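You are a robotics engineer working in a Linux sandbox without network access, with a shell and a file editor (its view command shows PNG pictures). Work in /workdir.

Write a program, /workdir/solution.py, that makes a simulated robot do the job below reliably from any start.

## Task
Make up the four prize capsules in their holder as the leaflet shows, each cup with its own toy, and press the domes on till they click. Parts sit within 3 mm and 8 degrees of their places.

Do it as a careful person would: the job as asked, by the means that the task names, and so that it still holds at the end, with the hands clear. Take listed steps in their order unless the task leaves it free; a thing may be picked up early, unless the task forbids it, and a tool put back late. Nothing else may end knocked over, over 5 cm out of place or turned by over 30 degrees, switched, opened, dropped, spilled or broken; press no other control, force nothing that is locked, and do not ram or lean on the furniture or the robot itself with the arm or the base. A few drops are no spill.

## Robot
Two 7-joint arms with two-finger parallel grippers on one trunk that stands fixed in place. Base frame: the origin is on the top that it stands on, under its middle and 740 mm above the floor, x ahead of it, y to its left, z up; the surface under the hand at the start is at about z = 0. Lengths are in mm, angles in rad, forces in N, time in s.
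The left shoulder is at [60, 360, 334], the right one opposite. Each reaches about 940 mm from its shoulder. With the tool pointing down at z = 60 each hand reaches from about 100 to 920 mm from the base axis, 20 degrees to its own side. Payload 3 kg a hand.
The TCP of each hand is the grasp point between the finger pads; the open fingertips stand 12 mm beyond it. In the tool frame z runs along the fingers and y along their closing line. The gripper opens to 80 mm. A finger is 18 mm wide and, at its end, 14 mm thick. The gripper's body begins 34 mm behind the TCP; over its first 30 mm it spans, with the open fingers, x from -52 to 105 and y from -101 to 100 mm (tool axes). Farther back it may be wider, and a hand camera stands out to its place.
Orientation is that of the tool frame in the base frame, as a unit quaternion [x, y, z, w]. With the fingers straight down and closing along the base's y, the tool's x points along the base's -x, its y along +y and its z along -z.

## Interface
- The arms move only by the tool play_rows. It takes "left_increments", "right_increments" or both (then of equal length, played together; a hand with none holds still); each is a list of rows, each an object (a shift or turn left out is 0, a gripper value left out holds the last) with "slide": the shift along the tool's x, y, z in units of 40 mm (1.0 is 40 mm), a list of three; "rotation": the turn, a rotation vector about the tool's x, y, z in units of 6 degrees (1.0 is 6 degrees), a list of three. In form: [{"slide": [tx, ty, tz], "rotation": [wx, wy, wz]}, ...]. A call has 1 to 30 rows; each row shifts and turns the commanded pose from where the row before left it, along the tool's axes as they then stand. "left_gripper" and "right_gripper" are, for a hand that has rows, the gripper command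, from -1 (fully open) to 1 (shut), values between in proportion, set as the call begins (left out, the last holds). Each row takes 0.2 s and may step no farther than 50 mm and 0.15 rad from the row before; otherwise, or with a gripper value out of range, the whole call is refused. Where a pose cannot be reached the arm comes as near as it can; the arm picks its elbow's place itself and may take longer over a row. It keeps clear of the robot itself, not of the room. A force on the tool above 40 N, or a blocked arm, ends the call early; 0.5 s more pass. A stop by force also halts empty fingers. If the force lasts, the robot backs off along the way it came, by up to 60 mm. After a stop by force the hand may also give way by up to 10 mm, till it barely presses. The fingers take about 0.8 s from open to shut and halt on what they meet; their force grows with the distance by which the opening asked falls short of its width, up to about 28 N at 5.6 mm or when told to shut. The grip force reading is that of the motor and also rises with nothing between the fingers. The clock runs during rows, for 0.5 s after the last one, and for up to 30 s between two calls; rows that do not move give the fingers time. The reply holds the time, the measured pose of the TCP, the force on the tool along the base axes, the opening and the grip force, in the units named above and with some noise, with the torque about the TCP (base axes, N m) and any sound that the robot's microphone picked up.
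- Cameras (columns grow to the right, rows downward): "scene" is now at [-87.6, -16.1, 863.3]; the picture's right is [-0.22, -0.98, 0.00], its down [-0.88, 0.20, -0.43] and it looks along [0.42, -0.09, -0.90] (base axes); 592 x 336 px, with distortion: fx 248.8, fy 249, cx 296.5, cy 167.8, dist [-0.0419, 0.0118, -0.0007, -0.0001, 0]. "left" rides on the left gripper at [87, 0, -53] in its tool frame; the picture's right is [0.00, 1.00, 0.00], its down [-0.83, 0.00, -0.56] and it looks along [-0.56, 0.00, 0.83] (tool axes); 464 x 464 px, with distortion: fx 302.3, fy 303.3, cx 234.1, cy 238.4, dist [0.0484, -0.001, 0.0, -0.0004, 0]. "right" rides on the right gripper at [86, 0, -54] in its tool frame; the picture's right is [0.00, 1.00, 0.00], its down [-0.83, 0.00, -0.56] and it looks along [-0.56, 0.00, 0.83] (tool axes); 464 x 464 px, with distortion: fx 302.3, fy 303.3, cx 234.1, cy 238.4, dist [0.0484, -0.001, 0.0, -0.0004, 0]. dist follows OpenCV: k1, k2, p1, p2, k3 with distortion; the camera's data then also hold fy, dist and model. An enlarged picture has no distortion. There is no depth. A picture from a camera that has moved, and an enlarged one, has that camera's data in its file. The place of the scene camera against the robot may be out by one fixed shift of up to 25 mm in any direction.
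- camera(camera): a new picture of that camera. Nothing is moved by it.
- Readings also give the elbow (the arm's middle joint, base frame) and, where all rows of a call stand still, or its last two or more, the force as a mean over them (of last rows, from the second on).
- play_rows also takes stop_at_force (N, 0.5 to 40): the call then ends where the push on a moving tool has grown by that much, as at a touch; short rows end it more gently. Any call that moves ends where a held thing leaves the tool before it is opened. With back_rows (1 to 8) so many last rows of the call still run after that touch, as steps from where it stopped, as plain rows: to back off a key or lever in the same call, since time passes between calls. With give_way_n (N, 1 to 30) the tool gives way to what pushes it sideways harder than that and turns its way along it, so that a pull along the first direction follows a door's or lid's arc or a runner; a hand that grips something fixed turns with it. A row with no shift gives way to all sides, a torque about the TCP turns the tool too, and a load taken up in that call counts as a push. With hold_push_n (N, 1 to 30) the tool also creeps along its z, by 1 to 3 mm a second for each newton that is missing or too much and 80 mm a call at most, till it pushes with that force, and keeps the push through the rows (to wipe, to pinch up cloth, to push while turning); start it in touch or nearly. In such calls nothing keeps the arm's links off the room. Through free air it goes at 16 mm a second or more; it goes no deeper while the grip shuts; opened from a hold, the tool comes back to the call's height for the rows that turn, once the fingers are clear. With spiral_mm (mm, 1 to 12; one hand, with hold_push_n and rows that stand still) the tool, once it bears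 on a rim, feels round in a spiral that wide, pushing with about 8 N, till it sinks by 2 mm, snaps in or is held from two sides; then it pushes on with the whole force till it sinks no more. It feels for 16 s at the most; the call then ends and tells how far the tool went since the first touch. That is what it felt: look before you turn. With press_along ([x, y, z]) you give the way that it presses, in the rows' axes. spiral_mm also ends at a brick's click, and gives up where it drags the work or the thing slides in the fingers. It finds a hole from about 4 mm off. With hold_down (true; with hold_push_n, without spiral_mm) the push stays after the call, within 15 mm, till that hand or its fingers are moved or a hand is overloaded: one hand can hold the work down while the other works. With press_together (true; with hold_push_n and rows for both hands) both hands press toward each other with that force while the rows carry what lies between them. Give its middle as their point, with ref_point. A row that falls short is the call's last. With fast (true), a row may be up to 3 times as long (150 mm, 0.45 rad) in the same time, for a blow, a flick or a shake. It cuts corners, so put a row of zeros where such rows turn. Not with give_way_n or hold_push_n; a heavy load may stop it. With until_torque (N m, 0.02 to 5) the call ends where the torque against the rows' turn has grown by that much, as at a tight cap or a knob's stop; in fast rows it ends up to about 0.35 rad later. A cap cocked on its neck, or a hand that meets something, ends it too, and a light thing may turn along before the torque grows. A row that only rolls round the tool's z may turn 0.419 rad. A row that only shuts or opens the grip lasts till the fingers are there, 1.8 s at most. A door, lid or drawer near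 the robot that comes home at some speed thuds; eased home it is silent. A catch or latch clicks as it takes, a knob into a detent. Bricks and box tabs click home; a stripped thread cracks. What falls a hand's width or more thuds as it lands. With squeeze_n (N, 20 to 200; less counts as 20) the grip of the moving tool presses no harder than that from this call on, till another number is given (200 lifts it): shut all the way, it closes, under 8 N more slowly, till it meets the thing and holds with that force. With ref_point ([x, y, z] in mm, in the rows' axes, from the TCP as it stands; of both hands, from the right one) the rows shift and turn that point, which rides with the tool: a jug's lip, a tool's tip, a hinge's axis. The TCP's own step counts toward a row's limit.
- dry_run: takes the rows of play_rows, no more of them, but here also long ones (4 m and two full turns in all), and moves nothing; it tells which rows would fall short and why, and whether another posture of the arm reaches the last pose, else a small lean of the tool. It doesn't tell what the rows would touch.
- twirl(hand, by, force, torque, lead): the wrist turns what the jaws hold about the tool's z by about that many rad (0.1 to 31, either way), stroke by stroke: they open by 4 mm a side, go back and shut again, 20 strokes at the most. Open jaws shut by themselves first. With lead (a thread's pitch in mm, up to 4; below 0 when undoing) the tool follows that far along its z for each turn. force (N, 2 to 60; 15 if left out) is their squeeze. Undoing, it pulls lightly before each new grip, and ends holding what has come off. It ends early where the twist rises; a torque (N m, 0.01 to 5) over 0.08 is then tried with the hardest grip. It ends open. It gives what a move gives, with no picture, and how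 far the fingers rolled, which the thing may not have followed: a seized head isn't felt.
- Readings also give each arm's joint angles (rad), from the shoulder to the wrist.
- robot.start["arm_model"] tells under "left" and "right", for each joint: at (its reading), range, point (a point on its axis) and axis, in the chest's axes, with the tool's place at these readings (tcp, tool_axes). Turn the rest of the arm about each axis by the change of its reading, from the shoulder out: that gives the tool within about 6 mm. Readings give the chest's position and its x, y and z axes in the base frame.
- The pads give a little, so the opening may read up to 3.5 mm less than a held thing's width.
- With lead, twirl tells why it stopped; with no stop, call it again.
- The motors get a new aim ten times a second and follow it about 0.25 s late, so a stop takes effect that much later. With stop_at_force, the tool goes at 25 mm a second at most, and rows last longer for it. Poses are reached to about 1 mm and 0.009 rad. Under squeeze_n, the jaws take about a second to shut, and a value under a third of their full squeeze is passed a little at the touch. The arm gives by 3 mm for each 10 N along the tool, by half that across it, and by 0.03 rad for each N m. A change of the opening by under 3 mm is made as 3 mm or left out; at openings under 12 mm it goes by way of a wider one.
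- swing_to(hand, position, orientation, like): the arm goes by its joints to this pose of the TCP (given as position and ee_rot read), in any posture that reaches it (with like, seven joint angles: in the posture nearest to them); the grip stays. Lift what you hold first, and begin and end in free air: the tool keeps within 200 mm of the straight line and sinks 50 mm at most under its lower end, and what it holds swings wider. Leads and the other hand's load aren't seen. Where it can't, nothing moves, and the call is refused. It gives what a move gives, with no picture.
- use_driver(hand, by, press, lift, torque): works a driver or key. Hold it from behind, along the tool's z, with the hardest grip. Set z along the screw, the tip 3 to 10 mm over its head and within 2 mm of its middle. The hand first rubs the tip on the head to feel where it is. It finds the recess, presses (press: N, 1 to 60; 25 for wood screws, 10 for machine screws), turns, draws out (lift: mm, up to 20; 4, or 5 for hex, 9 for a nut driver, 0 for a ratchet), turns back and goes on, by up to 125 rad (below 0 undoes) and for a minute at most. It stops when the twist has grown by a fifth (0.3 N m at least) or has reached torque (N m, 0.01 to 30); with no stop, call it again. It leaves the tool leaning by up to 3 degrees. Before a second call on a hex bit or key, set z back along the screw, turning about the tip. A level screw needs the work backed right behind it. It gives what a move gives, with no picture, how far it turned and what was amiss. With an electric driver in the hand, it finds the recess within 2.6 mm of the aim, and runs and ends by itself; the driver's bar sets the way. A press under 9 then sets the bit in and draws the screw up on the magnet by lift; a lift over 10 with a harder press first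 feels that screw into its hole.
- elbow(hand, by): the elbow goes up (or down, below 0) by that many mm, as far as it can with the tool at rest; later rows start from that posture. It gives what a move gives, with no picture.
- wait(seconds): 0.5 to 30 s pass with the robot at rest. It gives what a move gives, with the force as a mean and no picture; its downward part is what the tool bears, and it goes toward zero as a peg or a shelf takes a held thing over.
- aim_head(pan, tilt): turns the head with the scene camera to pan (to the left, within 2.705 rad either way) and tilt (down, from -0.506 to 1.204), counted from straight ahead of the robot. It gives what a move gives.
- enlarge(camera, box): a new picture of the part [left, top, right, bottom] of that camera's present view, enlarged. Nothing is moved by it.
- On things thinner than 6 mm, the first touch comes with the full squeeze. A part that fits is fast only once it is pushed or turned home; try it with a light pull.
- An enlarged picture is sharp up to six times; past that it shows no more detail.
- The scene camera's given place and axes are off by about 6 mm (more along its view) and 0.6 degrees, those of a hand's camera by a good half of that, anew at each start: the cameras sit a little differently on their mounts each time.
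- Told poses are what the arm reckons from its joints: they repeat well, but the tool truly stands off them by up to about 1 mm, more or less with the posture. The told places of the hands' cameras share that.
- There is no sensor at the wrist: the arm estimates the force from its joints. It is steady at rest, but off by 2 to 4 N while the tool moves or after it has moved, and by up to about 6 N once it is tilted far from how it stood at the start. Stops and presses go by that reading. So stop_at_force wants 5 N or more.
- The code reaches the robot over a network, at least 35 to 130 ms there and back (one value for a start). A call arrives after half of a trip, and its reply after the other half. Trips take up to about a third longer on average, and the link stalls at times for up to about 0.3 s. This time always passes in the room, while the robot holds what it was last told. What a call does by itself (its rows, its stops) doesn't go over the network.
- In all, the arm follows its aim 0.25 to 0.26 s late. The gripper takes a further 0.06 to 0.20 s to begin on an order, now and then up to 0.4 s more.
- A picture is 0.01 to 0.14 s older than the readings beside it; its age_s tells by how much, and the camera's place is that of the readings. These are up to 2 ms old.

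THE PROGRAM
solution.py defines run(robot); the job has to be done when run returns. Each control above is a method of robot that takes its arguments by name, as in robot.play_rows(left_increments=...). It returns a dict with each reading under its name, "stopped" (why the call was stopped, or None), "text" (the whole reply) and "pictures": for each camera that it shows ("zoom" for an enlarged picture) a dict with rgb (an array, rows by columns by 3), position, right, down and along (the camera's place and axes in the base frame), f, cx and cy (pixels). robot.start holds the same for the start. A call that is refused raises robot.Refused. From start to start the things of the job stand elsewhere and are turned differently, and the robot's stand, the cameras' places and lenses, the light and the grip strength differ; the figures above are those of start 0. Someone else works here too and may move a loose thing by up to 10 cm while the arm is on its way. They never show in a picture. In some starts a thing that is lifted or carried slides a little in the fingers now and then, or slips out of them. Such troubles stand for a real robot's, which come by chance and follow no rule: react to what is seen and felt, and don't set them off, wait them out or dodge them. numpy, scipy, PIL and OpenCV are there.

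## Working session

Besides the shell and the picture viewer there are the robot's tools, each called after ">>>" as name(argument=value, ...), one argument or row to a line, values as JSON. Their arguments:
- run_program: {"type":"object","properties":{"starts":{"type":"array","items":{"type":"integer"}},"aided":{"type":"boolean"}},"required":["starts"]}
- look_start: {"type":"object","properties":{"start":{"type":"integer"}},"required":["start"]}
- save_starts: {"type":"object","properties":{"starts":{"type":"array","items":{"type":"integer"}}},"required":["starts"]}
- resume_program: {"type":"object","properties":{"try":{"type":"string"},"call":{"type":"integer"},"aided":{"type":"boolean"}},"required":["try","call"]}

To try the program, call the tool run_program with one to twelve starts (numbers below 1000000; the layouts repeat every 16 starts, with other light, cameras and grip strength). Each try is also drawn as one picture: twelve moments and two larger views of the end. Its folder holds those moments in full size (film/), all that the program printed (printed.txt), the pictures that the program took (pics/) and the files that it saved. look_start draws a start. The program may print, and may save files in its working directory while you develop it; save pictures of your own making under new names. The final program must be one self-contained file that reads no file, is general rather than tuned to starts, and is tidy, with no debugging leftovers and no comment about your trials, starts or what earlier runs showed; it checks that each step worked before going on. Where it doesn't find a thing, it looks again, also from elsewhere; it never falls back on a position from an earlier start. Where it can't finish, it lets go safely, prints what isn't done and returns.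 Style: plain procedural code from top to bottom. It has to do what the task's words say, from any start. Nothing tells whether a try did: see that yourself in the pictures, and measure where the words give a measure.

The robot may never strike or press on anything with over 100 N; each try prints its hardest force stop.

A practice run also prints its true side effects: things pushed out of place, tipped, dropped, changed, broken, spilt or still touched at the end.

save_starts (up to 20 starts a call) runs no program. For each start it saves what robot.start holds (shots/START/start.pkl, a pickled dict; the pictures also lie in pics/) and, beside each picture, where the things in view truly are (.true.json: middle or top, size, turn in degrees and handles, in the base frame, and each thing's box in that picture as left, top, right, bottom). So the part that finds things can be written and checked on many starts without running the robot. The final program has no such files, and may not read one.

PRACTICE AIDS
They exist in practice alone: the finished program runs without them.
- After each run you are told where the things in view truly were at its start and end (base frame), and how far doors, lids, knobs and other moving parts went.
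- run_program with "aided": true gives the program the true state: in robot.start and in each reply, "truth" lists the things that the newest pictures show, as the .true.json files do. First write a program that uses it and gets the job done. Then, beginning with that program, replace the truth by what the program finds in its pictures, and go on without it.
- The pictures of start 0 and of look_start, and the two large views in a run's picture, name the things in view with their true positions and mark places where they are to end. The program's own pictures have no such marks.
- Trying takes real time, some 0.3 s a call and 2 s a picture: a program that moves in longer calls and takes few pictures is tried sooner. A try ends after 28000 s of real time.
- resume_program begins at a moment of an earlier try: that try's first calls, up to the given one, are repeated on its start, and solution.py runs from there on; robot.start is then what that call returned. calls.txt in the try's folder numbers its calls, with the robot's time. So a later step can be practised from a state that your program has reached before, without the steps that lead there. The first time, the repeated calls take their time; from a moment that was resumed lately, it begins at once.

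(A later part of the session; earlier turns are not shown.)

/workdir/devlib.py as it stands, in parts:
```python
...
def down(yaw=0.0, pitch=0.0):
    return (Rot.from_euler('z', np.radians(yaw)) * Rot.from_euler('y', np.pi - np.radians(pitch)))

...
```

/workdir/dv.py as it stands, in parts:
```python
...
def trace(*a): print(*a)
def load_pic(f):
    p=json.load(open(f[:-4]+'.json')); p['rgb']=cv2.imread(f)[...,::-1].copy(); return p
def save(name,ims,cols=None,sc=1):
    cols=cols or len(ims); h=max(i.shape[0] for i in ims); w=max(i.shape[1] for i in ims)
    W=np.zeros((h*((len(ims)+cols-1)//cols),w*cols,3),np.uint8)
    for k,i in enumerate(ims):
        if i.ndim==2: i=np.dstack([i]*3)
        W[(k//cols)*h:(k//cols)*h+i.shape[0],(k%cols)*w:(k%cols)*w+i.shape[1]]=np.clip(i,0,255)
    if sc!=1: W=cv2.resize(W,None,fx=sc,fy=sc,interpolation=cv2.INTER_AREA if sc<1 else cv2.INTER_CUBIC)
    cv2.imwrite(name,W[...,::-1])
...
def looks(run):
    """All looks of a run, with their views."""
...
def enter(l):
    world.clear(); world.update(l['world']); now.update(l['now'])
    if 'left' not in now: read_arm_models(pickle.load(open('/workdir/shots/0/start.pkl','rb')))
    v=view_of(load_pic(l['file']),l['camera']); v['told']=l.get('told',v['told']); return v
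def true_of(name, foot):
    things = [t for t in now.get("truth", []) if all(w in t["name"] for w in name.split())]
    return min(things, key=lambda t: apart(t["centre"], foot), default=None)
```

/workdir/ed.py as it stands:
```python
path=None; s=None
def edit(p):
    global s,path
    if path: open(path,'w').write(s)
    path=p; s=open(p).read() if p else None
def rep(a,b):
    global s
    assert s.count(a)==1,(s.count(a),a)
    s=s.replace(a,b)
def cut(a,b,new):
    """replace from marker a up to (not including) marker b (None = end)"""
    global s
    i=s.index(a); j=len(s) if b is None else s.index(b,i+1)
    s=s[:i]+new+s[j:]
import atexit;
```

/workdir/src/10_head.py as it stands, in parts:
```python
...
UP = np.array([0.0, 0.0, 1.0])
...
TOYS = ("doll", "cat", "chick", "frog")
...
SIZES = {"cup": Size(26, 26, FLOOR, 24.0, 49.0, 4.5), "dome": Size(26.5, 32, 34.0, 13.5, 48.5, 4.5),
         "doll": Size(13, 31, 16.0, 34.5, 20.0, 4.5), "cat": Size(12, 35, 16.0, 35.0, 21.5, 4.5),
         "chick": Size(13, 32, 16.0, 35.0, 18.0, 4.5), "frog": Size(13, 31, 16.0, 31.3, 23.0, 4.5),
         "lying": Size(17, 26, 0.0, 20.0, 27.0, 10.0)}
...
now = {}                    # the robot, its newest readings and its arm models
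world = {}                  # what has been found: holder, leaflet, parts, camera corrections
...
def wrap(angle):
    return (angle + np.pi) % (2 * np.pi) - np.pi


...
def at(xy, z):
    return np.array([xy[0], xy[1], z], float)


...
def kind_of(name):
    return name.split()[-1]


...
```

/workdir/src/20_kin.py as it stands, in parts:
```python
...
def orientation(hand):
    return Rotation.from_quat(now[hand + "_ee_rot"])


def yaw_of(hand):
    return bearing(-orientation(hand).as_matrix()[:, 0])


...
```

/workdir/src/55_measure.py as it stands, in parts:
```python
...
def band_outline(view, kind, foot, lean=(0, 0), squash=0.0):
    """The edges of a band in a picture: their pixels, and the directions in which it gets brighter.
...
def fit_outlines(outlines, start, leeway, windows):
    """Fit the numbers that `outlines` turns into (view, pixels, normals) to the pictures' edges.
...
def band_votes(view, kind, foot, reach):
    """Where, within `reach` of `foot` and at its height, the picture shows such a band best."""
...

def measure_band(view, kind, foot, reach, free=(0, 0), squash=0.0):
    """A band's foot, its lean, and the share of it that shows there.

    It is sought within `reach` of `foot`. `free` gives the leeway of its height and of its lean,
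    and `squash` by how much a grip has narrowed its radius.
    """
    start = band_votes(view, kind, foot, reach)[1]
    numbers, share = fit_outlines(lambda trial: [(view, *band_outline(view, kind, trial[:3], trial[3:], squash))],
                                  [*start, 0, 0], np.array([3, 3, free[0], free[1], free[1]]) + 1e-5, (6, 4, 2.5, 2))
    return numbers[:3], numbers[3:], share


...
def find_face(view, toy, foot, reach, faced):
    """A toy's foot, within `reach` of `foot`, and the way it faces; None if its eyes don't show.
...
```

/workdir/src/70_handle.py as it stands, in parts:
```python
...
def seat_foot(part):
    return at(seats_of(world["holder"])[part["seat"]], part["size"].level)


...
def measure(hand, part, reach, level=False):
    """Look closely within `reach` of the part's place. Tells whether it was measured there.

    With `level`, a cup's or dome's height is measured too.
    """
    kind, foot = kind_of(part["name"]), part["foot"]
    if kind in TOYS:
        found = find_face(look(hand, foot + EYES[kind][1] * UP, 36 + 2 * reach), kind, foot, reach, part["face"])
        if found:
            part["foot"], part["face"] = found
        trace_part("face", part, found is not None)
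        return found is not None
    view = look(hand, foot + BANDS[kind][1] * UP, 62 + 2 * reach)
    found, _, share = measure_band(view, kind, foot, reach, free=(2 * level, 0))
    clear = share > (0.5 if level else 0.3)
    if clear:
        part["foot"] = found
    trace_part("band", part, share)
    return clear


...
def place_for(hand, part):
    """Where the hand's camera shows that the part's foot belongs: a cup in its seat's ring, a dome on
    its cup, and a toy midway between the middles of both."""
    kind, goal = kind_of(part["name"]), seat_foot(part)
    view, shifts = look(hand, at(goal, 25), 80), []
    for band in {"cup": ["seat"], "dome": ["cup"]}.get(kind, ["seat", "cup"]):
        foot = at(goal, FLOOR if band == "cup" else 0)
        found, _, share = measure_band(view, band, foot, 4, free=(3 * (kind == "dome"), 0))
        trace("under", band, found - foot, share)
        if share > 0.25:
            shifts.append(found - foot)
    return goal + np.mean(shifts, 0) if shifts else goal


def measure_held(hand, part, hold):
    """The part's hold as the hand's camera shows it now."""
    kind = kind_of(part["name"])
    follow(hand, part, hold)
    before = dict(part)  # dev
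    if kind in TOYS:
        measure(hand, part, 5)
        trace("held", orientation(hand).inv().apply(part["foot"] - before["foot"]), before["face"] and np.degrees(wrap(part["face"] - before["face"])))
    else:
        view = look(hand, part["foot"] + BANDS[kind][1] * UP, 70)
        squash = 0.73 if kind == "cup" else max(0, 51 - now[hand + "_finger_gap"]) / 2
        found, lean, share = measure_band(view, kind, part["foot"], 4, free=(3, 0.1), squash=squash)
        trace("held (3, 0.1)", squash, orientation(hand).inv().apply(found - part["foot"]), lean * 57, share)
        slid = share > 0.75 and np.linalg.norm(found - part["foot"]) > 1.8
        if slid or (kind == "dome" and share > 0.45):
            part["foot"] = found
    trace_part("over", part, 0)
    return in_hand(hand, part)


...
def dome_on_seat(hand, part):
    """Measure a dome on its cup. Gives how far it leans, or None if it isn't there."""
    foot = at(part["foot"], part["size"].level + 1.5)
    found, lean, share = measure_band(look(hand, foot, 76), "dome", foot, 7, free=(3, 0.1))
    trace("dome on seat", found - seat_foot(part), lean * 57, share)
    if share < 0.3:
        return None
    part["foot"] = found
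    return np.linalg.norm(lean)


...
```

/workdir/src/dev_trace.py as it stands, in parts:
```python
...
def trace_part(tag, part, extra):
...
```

```bash
cd /workdir; python3 sm.py 052 | cut -c1-200
```

```text
## runs/052_start48 
[95] STOPPED play_rows  4 (right hand):   <blue cup 1 >
[125] STOPPED play_rows  4 (right hand):   <orange cup 2 >
[305] SET RIGHT frog -0.09 [ 1.11  0.78 -0.  ] -55.04  <frog 3 >
[428] BRING OUT dome left 0.42 4 28.44 [ 214.  -340.5    0. ]
[507] BRING OUT dome right 0.3 3 11.94 [ 188.5 -433.5    0. ]
cup 0.3 dol 0.3/-1 dom 0.3 | cup 0.4 cat 0.8/0 dom 0.4 | cup 0.6 chi 0.9/-1 dom 0.6 | cup 1.1 fro 1.1/-1 dom 1.1 [595]
## runs/052_start49 
[290] SET RIGHT frog -0.03 [ 1.47  1.68 -0.  ] -41.17  <frog 3 >
[317] BRING OUT dome left 0.42 16 6.28 [ 196. -387.    0.]
cup 1.6 dol 0.8/0 dom 1.6 | cup 0.6 cat 1.6/1 dom 0.6 | cup 0.5 chi 0.7/0 dom 0.5 | cup 0.7 fro 0.5/0 dom 0.7 [547]
## runs/052_start50 
[301] SET RIGHT frog 0.42 [-1.37  0.91 -0.  ] 56.38  <frog 3 >
cup 1.1 dol 1.1/0 dom 1.1 | cup 0.7 cat 0.9/0 dom 0.7 | cup 0.7 chi 0.7/0 dom 0.7 | cup 1.8 fro 1.8/-1 dom 1.8 [510]
## runs/052_start51 
[78] held (3, 0.1) 0.73 [ 4.08  0.56 -2.23] [-0.26  1.4 ] 0.65  <pink cup 0 >
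[306] BRING OUT frog right 0.3 3 12.21 [ 91.52 214.98   0.  ]
[374] SET RIGHT frog 0.77 [ 2.02  1.03 -0.  ] -62.87  <frog 3 >
[502] BRING OUT dome right 0.3 3 3.41 [ 131.54 -479.78    0.  ]
cup 0.6 dol 1.7/0 dom 0.6 | cup 0.6 cat 1.6/-3 dom 0.6 | cup 0.6 chi 0.6/-1 dom 0.6 | cup 0.5 fro 0.5/0 dom 0.5 [638]
## runs/052_start52 
[142] BRING OUT purple cup right 0.42 4 24.86 [176.5 262.5   0. ]
[188] STOPPED play_rows  4 (right hand):   <purple cup 3 >
[259] POSE cat [268.47 -25.14   0.  ] None [(0.15, array([0., 0.])), (1.35, array([ 69., -31.])), (1.41, array([  71., -227.])), (  <cat 1 >
[264] BRING OUT cat left 0 0 96.04 [268.47 -25.14   0.  ]
[281] STOPPED play_rows  3 (left hand):   <cat 1 >
[400] SET RIGHT frog 2.14 [ 4.12 -4.4   0.  ] 43.14  <frog 3 >
cup 0.2 dol 1.0/1 dom 0.2 | cup 1.9 cat 0.6/-1 dom 1.9 | cup 1.0 chi 1.4/0 dom 1.0 | cup 1.1 fro 0.6/-2 dom 1.1 [622]
## runs/052_start53 
[228] SET RIGHT doll 0.79 [ 1.41  0.93 -0.  ] -56.74  <doll 0 >
[298] BRING OUT chick left 0.42 4 7.19 [ 194.88 -335.61    0.  ]
[391] SET RIGHT frog 0.38 [-1.34  1.28  0.  ] 46.28  <frog 3 >
cup 0.4 dol 0.4/-1 dom 0.4 | cup 0.2 cat 0.2/2 dom 0.2 | cup 0.1 chi 0.9/-2 dom 0.1 | cup 1.4 fro 1.0/1 dom 1.4 [611]
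## runs/052_start54 
[210] SET RIGHT doll -0.73 [ 1.64 -0.59 -0.  ] 70.25  <doll 0 >
[458] held (3, 0.1) 0.0 [0.19 0.47 2.49] [ 0.03 -0.38] 0.53  <dome 2 >
cup 0.6 dol 1.0/1 dom 0.6 | cup 1.0 cat 1.9/0 dom 1.0 | cup 1.0 chi 1.0/-1 dom 1.0 | cup 0.5 fro 0.5/0 dom 0.5 [538]
## runs/052_start55 Not done: capsule 4 from the left lacks its dome. The dome: it doesn't get into its place.
[200] STOPPED play_rows  7 (right hand):   <doll 0 >
[206] SET RIGHT doll 2.33 [-0.51 -1.27 -0.  ] -21.98  <doll 0 >
[336] SET RIGHT frog 2.21 [ 1.45 -1.3  -0.  ] 48.29  <frog 3 >
[508] STOPPED swing_to stopped (right hand): the held thing left the tool  <dome 3 >
[508] LOST dome [ 339.63 -483.12   -0.8 ] None ('stopped (right hand): the held thing left the tool  <dome 3 >
[571] NOTE grip failed dome False 70.2 [-0.08 -0.14  0.5 ]  <dome 3 >
[676] NOTE stuck dome it doesn't get into its place  <dome 3 >
[778] NOTE grip failed dome False 68.2 [-0.27 -0.16 -0.2 ]  <dome 3 >
[861] NOTE stuck dome it doesn't get into its place  <dome 3 >
[946] NOTE grip failed dome False 68.5 [ 0.15 -0.25  0.2 ]  <dome 3 >
[1041] NOTE stuck dome it doesn't get into its place  <dome 3 >
cup 1.3 dol 1.9/-3 dom 1.3 | cup 1.2 cat 0.3/0 dom 1.2 | cup 1.3 chi 0.8/-1 dom 1.3 [1046]
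## runs/052_start56 
[87] STOPPED play_rows  4 (right hand):   <pink cup 0 >
[322] SET RIGHT frog 0.32 [ 5.7   0.76 -0.  ] -82.41  <frog 3 >
[397] BRING OUT dome right 0.42 10 2.43 [ 182.54 -377.78    0.  ]
[399] BRING OUT dome right 0.42 10 2.25 [ 181.09 -384.96    0.  ]
cup 0.0 dol 1.0/0 dom 0.0 | cup 0.9 cat 0.1/0 dom 0.9 | cup 1.2 chi 1.0/-1 dom 1.2 | cup 0.6 fro 0.4/0 dom 0.6 [579]
## runs/052_start57 
[124] STOPPED play_rows  4 (right hand):   <orange cup 2 >
[194] refused  <cat 1 >
[198] BRING OUT cat right 0.42 4 27.38 [139.45 227.42   0.  ]
[238] STOPPED play_rows  5 (right hand): the held thing left the tool  <cat 1 >
[239] LOST cat [236.39 223.43   0.  ] -39.1 (None, 0.0, array([236.2, 224.1,  80.9])) | err [-0.61 -0.57  0.  ] tilt 0 yaw err 10.  <cat 1 >
[268] POSE cat [236.04 223.99   0.  ] None [(0.17, array([0., 0.])), (1.44, array([70., 28.])), (1.68, array([ 144., -116.])), (0.  <cat 1 >
[386] held (3, 0.1) 0.0 [ 2.96 -0.7   0.68] [-0.46  1.3 ] 0.47  <dome 0 >
cup 0.5 dol 6.3/-60 tilt105 dom 0.5 | cup 1.1 cat 0.1/0 dom 1.1 | cup 0.4 chi 0.6/-2 dom 0.4 | cup 0.8 fro 0.8/0 dom 0.8 [567]
## runs/052_start58 
[205] SET RIGHT doll 0.25 [-1.22  0.75 -0.  ] 58.4  <doll 0 >
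cup 1.4 dol 2.1/0 dom 1.4 | cup 0.9 cat 1.3/0 dom 0.9 | cup 0.9 chi 0.9/-1 dom 0.9 | cup 1.5 fro 1.5/0 dom 1.5 [514]
## runs/052_start59 
[74] held (3, 0.1) 0.73 [ 7.41 -1.41 -0.84] [-0.3   2.93] 0.42  <pink cup 0 >
[106] route None  <orange cup 2 >
[106] route None  <orange cup 2 >
[106] route None  <orange cup 2 >
[106] route None  <orange cup 2 >
[106] route None  <orange cup 2 >
[106] route None  <orange cup 2 >
[106] route None  <orange cup 2 >
[141] route None  <orange cup 2 >
[153] BRING OUT orange cup right 0.3 3 30.08 [ 44.5 150.    0. ]
[357] SET RIGHT frog 0.55 [-2.54  0.87 -0.  ] 71.03  <frog 3 >
[442] held (3, 0.1) 0.0 [ 1.54 -0.48  1.38] [-1.22  0.37] 0.5  <dome 1 >
cup 1.5 dol 1.2/0 dom 1.5 | cup 0.6 cat 2.8/1 dom 0.6 | cup 0.3 chi 0.7/-1 dom 0.3 | cup 0.2 fro 0.2/0 dom 0.2 [576]
```

```bash
cd /workdir && awk '/===== doll/{p=1} /===== cat/{p=0} p' runs/052_start57/trace.txt | grep -v "route\|swing" | cut -c1-190 | head -60
```

```text
[154] ===== doll 0 [86.5 91.5  0. ]
[159] sight doll 0.96 [0.  4.5]
[159] face doll [87.85 92.65  0.  ] -19.0 True | err [0.85 0.65 0.  ] tilt 0 yaw err -1.0
[164] sight doll 0.88 [-7.5 -1.5]
[164] face doll [87.09 91.4   0.  ] -17.3 True | err [ 0.09 -0.6   0.  ] tilt 0 yaw err 0.7
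[171] face doll [87.11 91.74  0.  ] -17.3 True | err [ 0.11 -0.26  0.  ] tilt 0 yaw err 0.7
[174] gripped 19.8 [ 0.01 -0.1  -0.5 ]
[181] under seat [0.74 0.07 0.  ] 0.47
[181] under cup [ 1.43 -0.01  0.  ] 0.71
[181] face doll [339.45  90.37  48.6 ] -179.5 True | err [0.45 0.37 0.6 ] tilt 1 yaw err 1.5
[181] held [ 0.18  0.42 -0.  ] 0.45
[181] over doll [339.45  90.37  48.6 ] -179.5 0 | err [0.45 0.37 0.6 ] tilt 1 yaw err 1.5
[183] line up 0.28 0.1
[185] down [0.25 0.53 1.4 ] None 19.8
[191] face doll [341.4  90.2  16. ] -179.7 True | err [0.4 0.2 0. ] tilt 0 yaw err 1.3
[191] under seat [0.83 0.2  0.  ] 0.53
[191] under cup [1.52 0.13 0.  ] 1.0
[191] sits doll [ 0.67 -0.06 -0.  ] -0.03
```

```bash
cd /workdir && awk '/===== dome 0/{p=1} /===== dome 1/{p=0} p' runs/052_start57/trace.txt | cut -c1-200 | head -60; echo; awk '/===== dome 3/{p=1} p' runs/052_start55/trace.txt | grep -v "route\|swing " | cut -c1-230 | head -24
```

```text
[367] ===== dome 0 [436.  -19.5   0. ]
[367] route 1
[370] swing left [436. -20.  60.] [ 0.79  0.45 -0.    2.26  0.    0.43  0.01] [ 0.76  0.45  0.03  2.26 -0.03  0.43  0.03] None
[370] sight dome 0.81 [-5.66 -0.91]
[370] band dome [430.55 -20.61  -0.  ] None 0.47 | err [ 0.55 -0.61 -0.  ] tilt 0
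[376] band dome [430.95 -20.84  -0.55] None 0.99 | err [ 0.95 -0.84 -0.55] tilt 0
[379] gripped 46.9 [ 0.05  0.41 -0.3 ]
[381] route 3
[382] swing left [407.   7.  69.] [ 0.76  0.36  0.03  2.4  -0.03  0.38  0.1 ] [ 0.77  0.36  0.02  2.4  -0.02  0.39  0.09] None
[383] swing left [385.  35.  71.] [ 0.76  0.29  0.02  2.52 -0.02  0.33  0.15] [ 0.77  0.28  0.01  2.53 -0.01  0.33  0.14] None
[385] swing left [340.  90.  74.] [ 0.77  0.15 -0.    2.75  0.    0.24  0.25] [ 0.78  0.15 -0.01  2.75  0.    0.24  0.25] None
[386] line up 0.43 -0.45
[386] under cup [ 0.94 -0.53 -0.2 ] 0.83
[386] held (3, 0.1) 0.0 [ 2.96 -0.7   0.68] [-0.46  1.3 ] 0.47
[386] over dome [336.2   90.93  52.88] None 0 | err [-1.8  -0.07  1.88] tilt 0
[388] line up 0.49 -0.32
[389] line up 0.44 0.08
[390] line up 0.33 0.18
[391] down [-0.21 -0.32  6.18] None 51.2
[398] dome on seat [ 1.64 -1.09  0.31] [-0.11 -0.21] 0.76
[404] press [ 0.41 -0.2  45.99] [-0.7  0.6 -1.4] 0
[405] press [ 0.71 -0.5  45.49] [-0.5  0.7  2.2] 0
[406] press [ 0.71 -0.5  44.99] [-0.1 -0.1  5.7] 0
[407] press [ 0.91 -0.9  44.89] [-0.8  0.   8.8] 0
[408] press [ 1.11 -1.3  44.79] [-1.2  0.4 11. ] 0
[409] press [ 1.41 -1.6  44.59] [-1.7  0.1 12.8] 0
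[410] press [ 1.21 -1.4  43.79] [-3.6  2.2 16.9] 1
[414] dome on seat [ 1.01 -0.98 -1.07] [-0.06 -0.18] 0.78
[416] capsule True [-0.63  0.1  -1.38]
[416] TRUE [('cup', array([ 0.45, -0.09, 25.  ]), 117.0, 0), ('doll', array([-1.55, -6.09, 28.  ]), -150.0, 105), ('dome', array([ 0.45, -0.09, 50.  ]), -65.0, 0)]

[486] ===== dome 3 [ 340. -480.    0.]
[495] sight dome 0.81 [-0.46 -2.43]
[495] band dome [ 339.56 -482.55   -0.  ] None 0.38 | err [-0.44 -0.55 -0.  ] tilt 0
[501] band dome [ 339.63 -483.12   -0.8 ] None 0.98 | err [-0.37 -1.12 -0.8 ] tilt 0
[504] gripped 46.8 [-0.26  0.55 -0.3 ]
[508] STOPPED swing_to stopped (right hand): the held thing left the tool; the commanded pose is now the measured one
[508] LOST dome [ 339.63 -483.12   -0.8 ] None ('stopped (right hand): the held thing left the tool; the commanded pose is now the measured one', 29.1, array([ 361.8, -193.7,   85. ])) | err [ -31.37 -261.12    0.2 ] tilt 5
[518] ===== dome 3 [ 371.5 -223.5    0. ]
[525] sight dome 0.53 [-1.18  3.85]
[525] band dome [ 370.32 -219.65    0.  ] None 0.29 | err [-0.68  2.35  0.  ] tilt 5
[531] ===== dome 3 [ 371.5 -223.5    0. ]
[539] sight dome 0.55 [-1.   3.4]
[539] band dome [ 370.5 -220.1    0. ] None 0.27 | err [-0.5  1.9  0. ] tilt 5
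[544] ===== dome 3 [ 371.5 -223.5    0. ]
[552] sight dome 0.54 [-1.14  3.49]
[552] band dome [ 370.36 -220.01    0.  ] None 0.28 | err [-0.64  1.99  0.  ] tilt 5
[557] ===== dome 3 [ 371.5 -223.5    0. ]
[565] sight dome 0.53 [-1.33  3.53]
[565] band dome [ 370.18 -220.06   -0.  ] None 0.31 | err [-0.82  1.94 -0.  ] tilt 5
[571] band dome [ 370.18 -220.06   -0.  ] None 0.33 | err [-0.82  1.94 -0.  ] tilt 5
[571] NOTE grip failed dome False 70.2 [-0.08 -0.14  0.5 ]
[582] ===== dome 3 [ 370.18 -220.06   -0.  ]
[588] sight dome 0.37 [ 2.84 -2.11]
[593] ===== dome 3 [ 371.5 -223.5    0. ]
```

```bash
cd /workdir && cat > t_x.py <<'E'
from dv import *
L=looks('runs/052_start57')
ims=[]
for l in L:
    t=l['now']['t']
    if 190<t<416:
        d=[x for x in l['now'].get('truth',[]) if 'doll' in x['name']]
        if d and (t>360 or t<200): print(round(t,1),l['by'],l['camera'],d[0]['centre'],d[0]['tilt'],d[0]['yaw'],[(x['centre'],x['tilt']) for x in l['now']['truth'] if 'pink' in x['name']], l['file'][-16:])
        if t>380: ims.append(load_pic(l['file'])['rgb'])
save('tmp.png',ims,cols=3,sc=0.8)
E
python3 t_x.py; grep -n "" runs/052_start57/calls.txt | awk -F'[ :]+' '1' | sed -n '268,292p' | cut -c1-150
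```

```text
190.6 measure right [341.0, 90.0, 32.0] 0 -91.0 [([340.0, 90.0, 25.0], 0)] ics/163_zoom.png
190.6 place_for right [341.0, 90.0, 32.0] 0 -91.0 [([340.0, 90.0, 25.0], 0)] ics/164_zoom.png
193.5 sight right [341.0, 90.0, 32.0] 0 -91.0 [([340.0, 90.0, 25.0], 0)] ics/166_zoom.png
193.5 toy_pose right [341.0, 90.0, 32.0] 0 -91.0 [([340.0, 90.0, 25.0], 0)] ics/167_zoom.png
198.2 sight right [341.0, 90.0, 32.0] 0 -91.0 [([340.0, 90.0, 25.0], 0)] ics/172_zoom.png
198.2 measure right [341.0, 90.0, 32.0] 0 -91.0 [([340.0, 90.0, 25.0], 0)] ics/173_zoom.png
366.9 measure left [341.0, 90.0, 32.0] 0 -91.0 [([340.0, 90.0, 25.0], 0)] ics/302_zoom.png
366.9 place_for left [341.0, 90.0, 32.0] 0 -91.0 [([340.0, 90.0, 25.0], 0)] ics/303_zoom.png
369.8 sight left [341.0, 90.0, 32.0] 0 -91.0 [([340.0, 90.0, 25.0], 0)] ics/305_zoom.png
369.8 measure left [341.0, 90.0, 32.0] 0 -91.0 [([340.0, 90.0, 25.0], 0)] ics/306_zoom.png
376.1 measure left [341.0, 90.0, 32.0] 0 -91.0 [([340.0, 90.0, 25.0], 0)] ics/310_zoom.png
385.9 place_for left [341.0, 90.0, 32.0] 0 -91.0 [([340.0, 90.0, 25.0], 0)] ics/318_zoom.png
385.9 measure_held left [341.0, 90.0, 32.0] 0 -91.0 [([340.0, 90.0, 25.0], 0)] ics/319_zoom.png
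397.8 dome_on_seat left [339.0, 84.0, 28.0] 105 -150.0 [([340.0, 89.0, 25.0], 0)] ics/328_zoom.png
414.4 dome_on_seat left [338.0, 84.0, 28.0] 105 -150.0 [([340.0, 90.0, 25.0], 0)] ics/341_zoom.png
268:268 370.0 s enlarge
269:269 372.4 s play_rows
270:270 373.4 s play_rows
271:271 376.1 s play_rows
272:272 376.2 s enlarge
273:273 379.0 s play_rows
274:274 380.6 s play_rows
275:275 381.9 s swing_to
276:276 382.9 s swing_to
277:277 384.8 s swing_to
278:278 385.9 s play_rows
279:279 386.0 s enlarge
280:280 386.2 s enlarge
281:281 387.5 s play_rows
282:282 388.7 s play_rows
283:283 389.9 s play_rows
284:284 391.0 s play_rows
285:285 393.0 s play_rows
286:286 395.2 s play_rows
287:287 396.8 s play_rows
288:288 397.8 s play_rows
289:289 397.9 s enlarge
290:290 401.7 s play_rows
291:291 402.9 s play_rows
292:292 403.9 s play_rows
```

View /workdir/tmp.png

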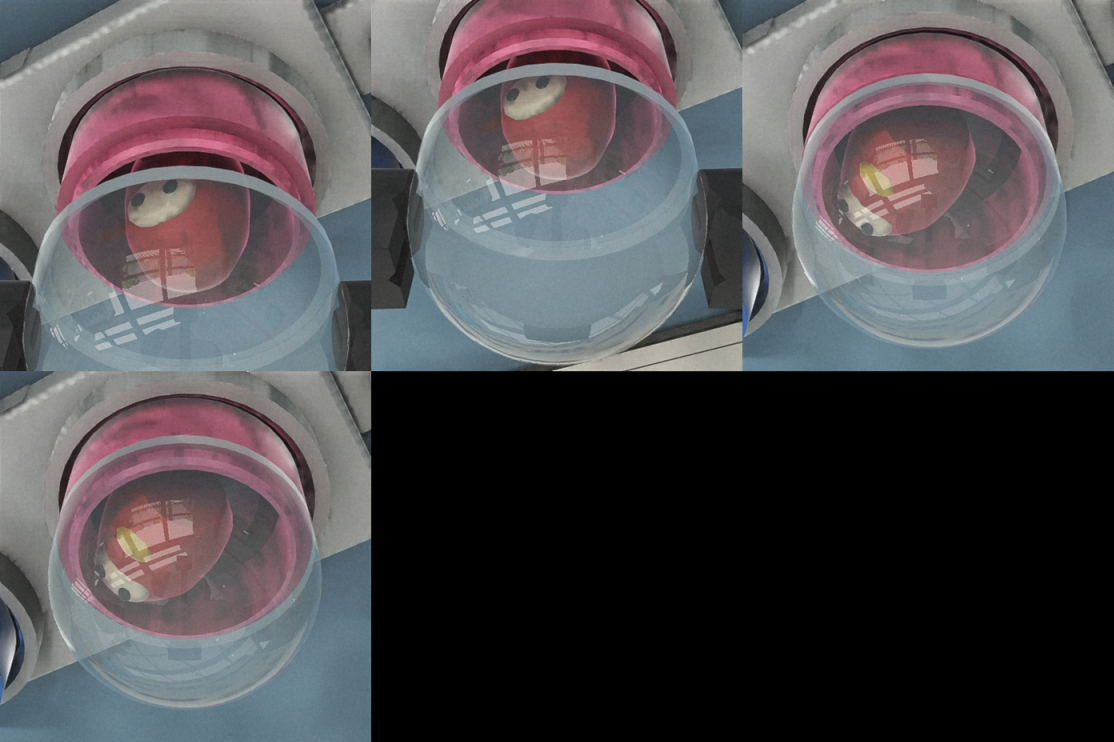

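```bash
cd /workdir && cat > t_h2.py <<'E'
from dv import *
out=[]
for r in sorted(sum([glob.glob(f'runs/{a}_*') for a in ('047','048','049','052')],[])):
    L=looks(r)
    for i,l in enumerate(L):
        if l['by']=='measure_held' or l['from']=='measure_held':
            now.update(l['now']); p=l['part']; hand=l['camera']
            t=true_of(p['name'],p['foot'])
            if not t: continue
            tilt=t['tilt']
            tf=at(t['centre'],t['centre'][2]-SIZES[kind_of(p['name'])].height/2) if kind_of(p['name']) not in TOYS else at(t['centre'],t['foot_top_z'][0])
            d=orientation(hand).inv().apply(tf-p['foot'])
            prev=[m for m in L[:i] if m['by']=='measure' and m['from']=='take_up']
            out.append(dict(l=l,true=tf,d=d,tilt=tilt,kind=kind_of(p['name']),prev=prev[-1] if prev else None))
pickle.dump(out,open('held.pkl','wb'))
for k in ('cup','dome','doll','cat','chick','frog'):
    o=[x for x in out if x['kind']==k]; D=np.array([x['d'] for x in o])
    med=np.median(D,0)
    print(k,len(o),'median',med,'mad',1.48*np.median(np.abs(D-med),0))
    for x in o:
        if np.abs(x['d']-med).max()>1.7 or x['tilt']>2: print('    ',x['l']['run'][5:],round(x['l']['now']['t']),x['d']-med,x['tilt'],x['l']['now'][x['l']['camera']+'_finger_gap'])
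E
python3 t_h2.py
```

```text
cup 176 median [0.53 0.06 0.21] mad [0.42 0.48 0.4 ]
     048_start37 105 [-0.48 -0.43  3.06] 0 48.0
     052_start59 74 [ 0.93 -0.02  2.98] 0 47.9
dome 171 median [ 1.03  0.12 -0.38] mad [0.43 0.42 0.41]
     049_start42 465 [ 0.69 -0.67  2.46] 0 51.3
     052_start54 458 [-0.56 -0.23  3.2 ] 0 51.1
     052_start57 386 [0.39 0.12 2.94] 0 51.2
     052_start59 442 [-0.93 -0.05  3.3 ] 0 51.1
doll 44 median [0.34 0.   0.06] mad [0.55 0.45 0.38]
     047_start31 209 [-2.48 -0.09 -0.04] 0 19.3
     052_start55 196 [-0.27  0.79  3.35] 0 17.3
cat 44 median [ 0.09 -0.01 -0.  ] mad [0.44 0.38 0.44]
     048_start18 216 [-0.09  0.1   2.7 ] 0 21.3
     048_start37 234 [ 0.66 -0.04  3.7 ] 0 21.4
     052_start48 228 [ 1.76 -0.26 -0.4 ] 0 21.6
chick 44 median [0.22 0.07 0.1 ] mad [0.53 0.49 0.44]
     048_start22 286 [-0.38  0.06  0.3 ] 3 17.9
frog 43 median [ 0.42 -0.09  0.  ] mad [0.54 0.48 0.3 ]
```

```bash
cd /workdir && cat > t_h3.py <<'E'
from dv import *
out=pickle.load(open('held.pkl','rb'))
for kind in ('dome','cup'):
    R=[]
    for x in out:
        if x['kind']!=kind: continue
        l=x['l']; view=enter(l); hand=l['camera']; p=l['part']; inv=orientation(hand).inv()
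        squash = 0.73 if kind == "cup" else max(0, 51 - now[hand + "_finger_gap"]) / 2
        old=measure_band(view, kind, p["foot"], 4, free=(3, 0.1), squash=squash)
        fits=[measure_band(view, kind, p["foot"]-s*UP, 2, free=(2, 0.05), squash=squash) for s in (0,3,6)]
        new=max(fits,key=lambda f:f[2])
        R.append([*inv.apply(old[0]-x['true']),old[2],*inv.apply(new[0]-x['true']),new[2],*inv.apply(new[0]-p['foot']),x['d'][2]])
        if x['d'][2]>1.7 or new[2]<0.6 or np.abs(new[0]-x['true']).max()>1.9 or np.abs(new[0]-p['foot']).max()>1.9: print(l['run'][5:],round(now['t']),np.array(R[-1]),np.array([f[2] for f in fits]))
    R=np.array(R); print(kind,np.median(R,0),'\n',R.std(0), np.percentile(R[:,7],[1,5,25]))
E
python3 t_h3.py
```

```text
047_start16 362 [-0.21  0.25  0.08  0.59 -0.21  0.25  0.08  0.59 -0.47  0.08  0.01 -0.07] [0.59 0.42 0.17]
047_start16 412 [-0.53 -0.77  0.33  0.56 -0.53 -0.77  0.33  0.56  0.03  0.07 -0.03 -0.36] [0.56 0.44 0.15]
047_start16 491 [-1.19 -0.22 -0.12  0.52 -1.19 -0.22 -0.12  0.52 -0.23  0.07  0.16  0.28] [0.52 0.44 0.12]
047_start16 584 [-0.65 -0.54  0.38  0.6  -0.65 -0.54  0.38  0.6  -0.24  0.09  0.11 -0.26] [0.6  0.48 0.15]
047_start20 584 [-0.83  0.31 -0.19  0.51 -0.83  0.31 -0.19  0.51  0.07  0.01 -0.04  0.15] [0.51 0.38 0.12]
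047_start21 526 [-0.84 -0.06  0.23  0.56 -0.84 -0.06  0.23  0.56 -0.04  0.24  0.06 -0.17] [0.56 0.51 0.12]
047_start24 554 [-1.36 -0.12  0.16  0.58 -1.36 -0.12  0.16  0.58 -0.14  0.12  0.04 -0.12] [0.58 0.45 0.15]
047_start30 549 [-0.7   0.06  1.08  0.4  -1.41  0.08  2.51  0.44 -0.54  0.26  1.63 -0.88] [0.4  0.44 0.08]
047_start35 478 [-1.61  0.29  0.21  0.55 -1.61  0.29  0.21  0.55 -0.16  0.17  0.08 -0.13] [0.55 0.53 0.13]
048_start17 544 [-1.03  0.36  1.    0.55 -1.02  0.36  1.    0.55 -0.17  0.06  0.08 -0.91] [0.55 0.44 0.14]
048_start18 516 [-1.12  0.16  0.65  0.52 -1.12  0.16  0.65  0.52 -0.06  0.03 -0.06 -0.72] [0.52 0.44 0.07]
048_start22 558 [-0.85 -0.54  0.54  0.56 -0.85 -0.54  0.53  0.56 -0.1   0.05  0.01 -0.53] [0.56 0.49 0.1 ]
048_start23 480 [-0.79  0.54  0.54  0.58 -0.79  0.54  0.54  0.58 -0.06  0.18  0.06 -0.48] [0.58 0.51 0.11]
048_start29 504 [-1.16 -0.21  0.14  0.53 -1.16 -0.21  0.14  0.53 -0.11  0.14  0.08 -0.06] [0.53 0.42 0.08]
048_start36 556 [-0.78  0.33  0.6   0.53 -0.79  0.33  0.6   0.53  0.09  0.13 -0.2  -0.8 ] [0.53 0.42 0.1 ]
048_start40 439 [-1.28 -1.56  0.07  0.9  -1.28 -1.56  0.07  0.9  -0.07  0.07  0.08  0.02] [0.9  0.52 0.15]
049_start33 516 [-0.48  0.12  0.32  0.59 -0.48  0.12  0.32  0.59 -0.08  0.22  0.01 -0.32] [0.59 0.46 0.17]
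049_start38 531 [-0.37 -0.03 -0.12  0.58 -0.37 -0.03 -0.12  0.58  0.1   0.09 -0.25 -0.14] [0.58 0.47 0.12]
049_start39 476 [-0.87  0.06  0.19  0.49 -1.61  0.05  1.76  0.51 -0.81  0.19  1.55 -0.22] [0.49 0.51 0.18]
049_start42 465 [-0.89  0.5  -0.39  0.42 -3.16  0.44  3.68  0.51 -1.44 -0.11  5.75  2.08] [0.42 0.4  0.51]
049_start43 496 [-1.19 -0.18  0.13  0.59 -1.19 -0.18  0.13  0.59 -0.08  0.35  0.05 -0.08] [0.59 0.5  0.15]
049_start46 526 [-0.97  0.03  0.14  0.57 -0.97  0.03  0.14  0.57 -0.02  0.03  0.01 -0.13] [0.57 0.5  0.14]
052_start52 589 [-1.05 -0.45  0.06  0.55 -1.05 -0.45  0.06  0.55 -0.06  0.12 -0.08 -0.14] [0.55 0.46 0.13]
052_start54 458 [-0.28  0.58 -0.33  0.53 -0.54  0.46  0.06  0.73 -0.07  0.34  2.88  2.82] [0.66 0.73 0.47]
052_start54 501 [-0.58  0.78  0.56  0.54 -0.58  0.78  0.56  0.54  0.06  0.35 -0.07 -0.63] [0.54 0.46 0.15]
052_start56 548 [-1.23  0.33  0.46  0.6  -1.23  0.33  0.46  0.6  -0.12  0.18  0.08 -0.38] [0.6  0.51 0.15]
052_start57 386 [ 1.53 -0.94 -1.88  0.47 -1.23 -0.06  0.83  0.83  0.19  0.18  3.39  2.56] [0.4  0.83 0.53]
052_start58 479 [-0.88  1.06  0.91  0.56 -0.88  1.06  0.91  0.56 -0.12  0.26  0.08 -0.83] [0.56 0.47 0.17]
052_start59 442 [ 1.44 -0.55 -1.54  0.5  -0.7   0.1   0.31  0.76 -0.6   0.17  3.23  2.92] [0.6  0.76 0.51]
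052_start59 541 [-1.31 -0.27  0.81  0.53 -1.31 -0.27  0.81  0.53  0.04 -0.04 -0.01 -0.82] [0.53 0.48 0.15]
dome [-1.04  0.02  0.4   0.72 -1.07  0.03  0.45  0.72 -0.07  0.1   0.01 -0.38] 
 [0.53 0.46 0.44 0.1  0.48 0.45 0.48 0.1  0.2  0.12 0.63 0.59] [0.51 0.53 0.65]
047_start24 83 [ 1.93  1.21 -1.12  0.71  1.71  1.21 -1.02  0.69  1.64  0.88 -0.95  0.08] [0.69 0.49 0.32]
048_start37 105 [ 6.08  2.47 -3.81  0.5  -0.34  0.35  0.34  1.   -0.29 -0.02  3.61  3.27] [0.22 1.   1.  ]
049_start26 135 [-1.99 -0.92  0.23  1.   -1.98 -0.92  0.23  1.   -1.26  0.04  0.57  0.33] [1.   0.53 0.38]
049_start45 117 [ 1.42  0.58 -1.9   0.69  1.41  0.58 -1.89  0.68  2.01  0.43 -0.93  0.96] [0.68 0.57 0.33]
049_start45 143 [-1.34  1.65 -1.29  0.78 -1.33  1.65 -1.3   0.78 -0.55  0.58 -0.2   1.1 ] [0.78 0.61 0.35]
049_start47 125 [-1.94 -0.95  0.46  0.94 -1.94 -0.95  0.46  0.94 -1.25 -0.02  0.63  0.17] [0.94 0.57 0.31]
052_start51 78 [ 3.88 -0.18 -2.71  0.65  3.82 -0.17 -2.69  0.68  4.03  0.57 -2.21  0.49] [0.68 0.53 0.32]
052_start53 170 [-2.42 -0.65 -0.17  1.   -2.42 -0.65 -0.17  1.   -0.96 -0.18  0.43  0.6 ] [1.   0.61 0.46]
052_start57 68 [-2.74 -0.92 -0.43  0.97 -2.74 -0.92 -0.43  0.97 -1.3  -0.07  0.71  1.14] [0.97 0.97 0.38]
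052_start59 74 [ 5.94 -1.45 -4.03  0.42 -1.94  0.11  0.41  0.89 -0.48  0.14  3.6   3.19] [0.26 0.89 0.83]
cup [-0.68  0.12 -0.18  0.96 -0.75  0.1  -0.07  0.97 -0.23  0.1   0.08  0.21] 
 [1.17 0.58 0.69 0.11 0.87 0.53 0.55 0.09 0.69 0.26 0.56 0.51] [0.68 0.74 0.93]
```

```bash
cd /workdir && cat > t_h3.py <<'E'
from dv import *
out=pickle.load(open('held.pkl','rb'))
def fit(view,kind,start,xy,z,squash,win):
    n,share=fit_outlines(lambda trial: [(view, *band_outline(view, kind, trial, (0,0), squash))], start, np.array([xy,xy,z]), win)
    return n,0,share
for kind in ('dome','cup'):
    R=[]
    for x in out:
        if x['kind']!=kind: continue
        l=x['l']; view=enter(l); hand=l['camera']; p=l['part']; inv=orientation(hand).inv()
        squash = 0.73 if kind == "cup" else max(0, 51 - now[hand + "_finger_gap"]) / 2
        fits=[fit(view, kind, p["foot"]-s*UP, float(sys.argv[1]), 2, squash,(6,4,2.5,2)) for s in (0,1.5,3,4.5,6)]
        new=max(fits,key=lambda f:f[2])
        R.append([*inv.apply(new[0]-x['true']),new[2],*inv.apply(new[0]-p['foot']),x['d'][2]])
        if x['d'][2]>1.7 or np.abs(new[0]-p['foot']).max()>0.9: print(l['run'][5:],round(now['t']),np.array(R[-1]),np.array([f[2] for f in fits]))
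    R=np.array(R); print(kind,np.median(R,0),'\n',R.std(0), np.percentile(R[:,3],[1,5,25]))
E
python3 t_h3.py 0.01 > o1.txt & python3 t_h3.py 0.04 > o2.txt; wait; head -40 o1.txt; echo; head -40 o2.txt
```

```text
049_start42 465 [-1.72  0.55  1.12  0.4   0.01  0.01  3.2   2.08] [0.08 0.14 0.4  0.4  0.34]
052_start54 458 [-0.47  0.12  0.02  0.36  0.    0.01  2.83  2.82] [0.07 0.36 0.36 0.17 0.13]
052_start57 386 [-1.42 -0.25  0.97  0.47 -0.   -0.    3.53  2.56] [0.15 0.17 0.47 0.47 0.19]
052_start59 442 [-0.1  -0.06 -0.07  0.47 -0.    0.01  2.85  2.92] [0.12 0.47 0.47 0.16 0.15]
dome [-1.03 -0.11  0.4   0.58  0.    0.   -0.03 -0.38] 
 [0.46 0.43 0.39 0.14 0.   0.   0.49 0.59] [0.29 0.34 0.49]
048_start37 105 [-0.05  0.38  0.18  1.    0.    0.01  3.45  3.27] [0.19 0.39 1.   1.   0.22]
052_start59 74 [-1.46 -0.03  0.17  0.61  0.01  0.    3.36  3.19] [0.12 0.17 0.61 0.61 0.15]
cup [-0.54 -0.06 -0.21  0.72 -0.    0.   -0.01  0.21] 
 [0.47 0.45 0.41 0.15 0.   0.   0.38 0.51] [0.41 0.51 0.64]

049_start42 465 [-1.71  0.58  1.13  0.4   0.01  0.03  3.2   2.08] [0.07 0.14 0.4  0.39 0.35]
052_start54 458 [-0.47  0.2   0.01  0.44  0.    0.09  2.83  2.82] [0.08 0.44 0.44 0.17 0.12]
052_start57 386 [-1.39 -0.17  0.92  0.6   0.03  0.07  3.47  2.56] [0.15 0.17 0.6  0.6  0.19]
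052_start59 442 [-0.13 -0.07 -0.07  0.49 -0.03 -0.01  2.86  2.92] [0.12 0.49 0.49 0.16 0.15]
dome [-1.03 -0.07  0.4   0.64  0.01  0.04 -0.04 -0.38] 
 [0.46 0.43 0.39 0.13 0.02 0.04 0.49 0.59] [0.33 0.4  0.55]
048_start37 105 [-0.07  0.38  0.19  1.   -0.02  0.    3.47  3.27] [0.18 0.56 1.   1.   0.21]
052_start59 74 [-1.45  0.    0.18  0.76  0.01  0.04  3.37  3.19] [0.11 0.18 0.76 0.76 0.14]
cup [-0.55 -0.03 -0.2   0.78 -0.01  0.02 -0.01  0.21] 
 [0.47 0.45 0.41 0.14 0.01 0.03 0.38 0.51] [0.46 0.57 0.68]
```

```bash
cd /workdir && cat > p.py <<'E'
from ed import *
edit('src/55_measure.py')
rep('''def measure_band(view, kind, foot, reach, free=(0, 0), squash=0.0):
    """A band's foot, its lean, and the share of it that shows there.

    It is sought within `reach` of `foot`. `free` gives the leeway of its height and of its lean,
    and `squash` by how much a grip has narrowed its radius.
    """
    start = band_votes(view, kind, foot, reach)[1]
    numbers, share = fit_outlines(lambda trial: [(view, *band_outline(view, kind, trial[:3], trial[3:], squash))],
                                  [*start, 0, 0], np.array([3, 3, free[0], free[1], free[1]]) + 1e-5, (6, 4, 2.5, 2))
    return numbers[:3], numbers[3:], share
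''','''def fit_band(view, kind, foot, free, squash=0.0):
    """A band's foot, its lean, and the share of it that shows there.

    `free` gives the leeway of its place, its height and its lean.
    """
    numbers, share = fit_outlines(lambda trial: [(view, *band_outline(view, kind, trial[:3], trial[3:], squash))],
                                  [*foot, 0, 0], np.repeat(free, (2, 1, 2)) + 1e-5, (6, 4, 2.5, 2))
    return numbers[:3], numbers[3:], share


def measure_band(view, kind, foot, reach, height=0.0, lean=0.0):
    """Fit a band that lies within `reach` of `foot`, with so much leeway of its height and its lean."""
    return fit_band(view, kind, band_votes(view, kind, foot, reach)[1], (3, height, lean))
''')
edit('src/70_handle.py')
rep('''measure_band(view, kind, foot, reach, free=(2 * level, 0))''','''measure_band(view, kind, foot, reach, height=2 * level)''')
rep('''measure_band(view, band, foot, 4, free=(3 * (kind == "dome"), 0))''','''measure_band(view, band, foot, 4, height=3 * (kind == "dome"))''')
rep('''"dome", foot, 7, free=(3, 0.1))''','''"dome", foot, 7, height=3, lean=0.1)''')
cut('''        found, lean, share = measure_band(view, kind, part["foot"], 4''','''    trace_part("over"''','''        found, _, share = max((fit_band(view, kind, part["foot"] - slid * UP, (0.05, 2, 0), squash)
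                               for slid in np.arange(0, 10, 1.5)), key=lambda fit: fit[2])
        trace("held (3, 0.1)", squash, orientation(hand).inv().apply(found - part["foot"]), np.zeros(2), share)
        if share > 0.25:
            part["foot"] = found
''')
rep('''    """The part's hold as the hand's camera shows it now."""''','''    """The part's hold as the hand's camera shows it now. A toy may have turned, a cup or dome slid down."""''')
edit(None)
E
python3 p.py; grep -n "free=" src/*; cat > t_h4.py <<'E'
from dv import *
import collections
st=collections.defaultdict(list)
for r in sorted(sum([glob.glob(f'runs/{a}_*') for a in ('047','048','049','052')],[])):
    if r.endswith('048_start26'): continue
    for l in looks(r):
        if l['by']=='dome_on_seat' and 'loose' not in l.get('locals',{}):
            v=enter(l); p=l['part']; toy=world['toys'][p['seat']]; hand=l['camera']
            foot=at(seat_foot(p),16)
            f=find_face(v,toy,foot,7,world['holder'][2]+np.pi)
            t=true_of(toy,foot)
            yaw=np.degrees(wrap(yaw_of(hand)-world['holder'][2]))
            st[toy].append((yaw,f is not None, *(f[0][:2]-t['centre'][:2] if f else (0,0)), np.degrees(wrap(f[1]-np.radians(t['yaw']-90))) if f else 0))
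for toy,a in st.items():
    a=np.array(a); print(toy,len(a))
    for lo,hi in ((0,20),(20,50),(50,80),(80,120),(120,181)):
        m=(np.abs(a[:,0])>=lo)&(np.abs(a[:,0])<hi); ok=m&(a[:,1]>0)
        if m.any(): print('  ',lo,hi,m.sum(),ok.sum(),np.abs(a[ok,2:]).max(0) if ok.any() else '')
E
python3 t_h4.py
```

```text
Traceback (most recent call last):
  File "/workdir/t_h4.py", line 9, in <module>
    foot=at(seat_foot(p),16)
            ~~~~~~~~~^^^
  File "<string>", line 1077, in seat_foot
AttributeError: 'tuple' object has no attribute 'level'
```

```bash
cd /workdir && sed -i "s/foot=at(seat_foot(p),16)/foot=at(seats_of(world['holder'])[p['seat']],16)/" t_h4.py && python3 t_h4.py
```

```text
doll 86
   20 50 82 0 
   120 181 4 0 
cat 86
   20 50 86 0 
chick 86
   20 50 86 13 [0.57 1.86 5.93]
frog 84
   20 50 82 1 [0.08 0.58 0.31]
   120 181 2 0 
```

```bash
cd /workdir && cat > t_h4.py <<'E'
from dv import *
import collections,os
if not os.path.exists('under.pkl'):
    out=[]
    for r in sorted(sum([glob.glob(f'runs/{a}_*') for a in ('047','048','049','052')],[])):
        if r.endswith('048_start26'): continue
        out+=[l for l in looks(r) if l['by']=='dome_on_seat']
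    pickle.dump(out,open('under.pkl','wb'))
out=pickle.load(open('under.pkl','rb'))
ims=[]
for l in out[0:64:8]+out[2:66:8]+out[4:68:8]+out[6:70:8]:
    ims.append(cv2.resize(enter(l)['rgb'][60:400,60:400],(170,170),interpolation=cv2.INTER_AREA))
save('tmp.png',ims,cols=8)
E
python3 t_h4.py
```

```text
(no output)
```

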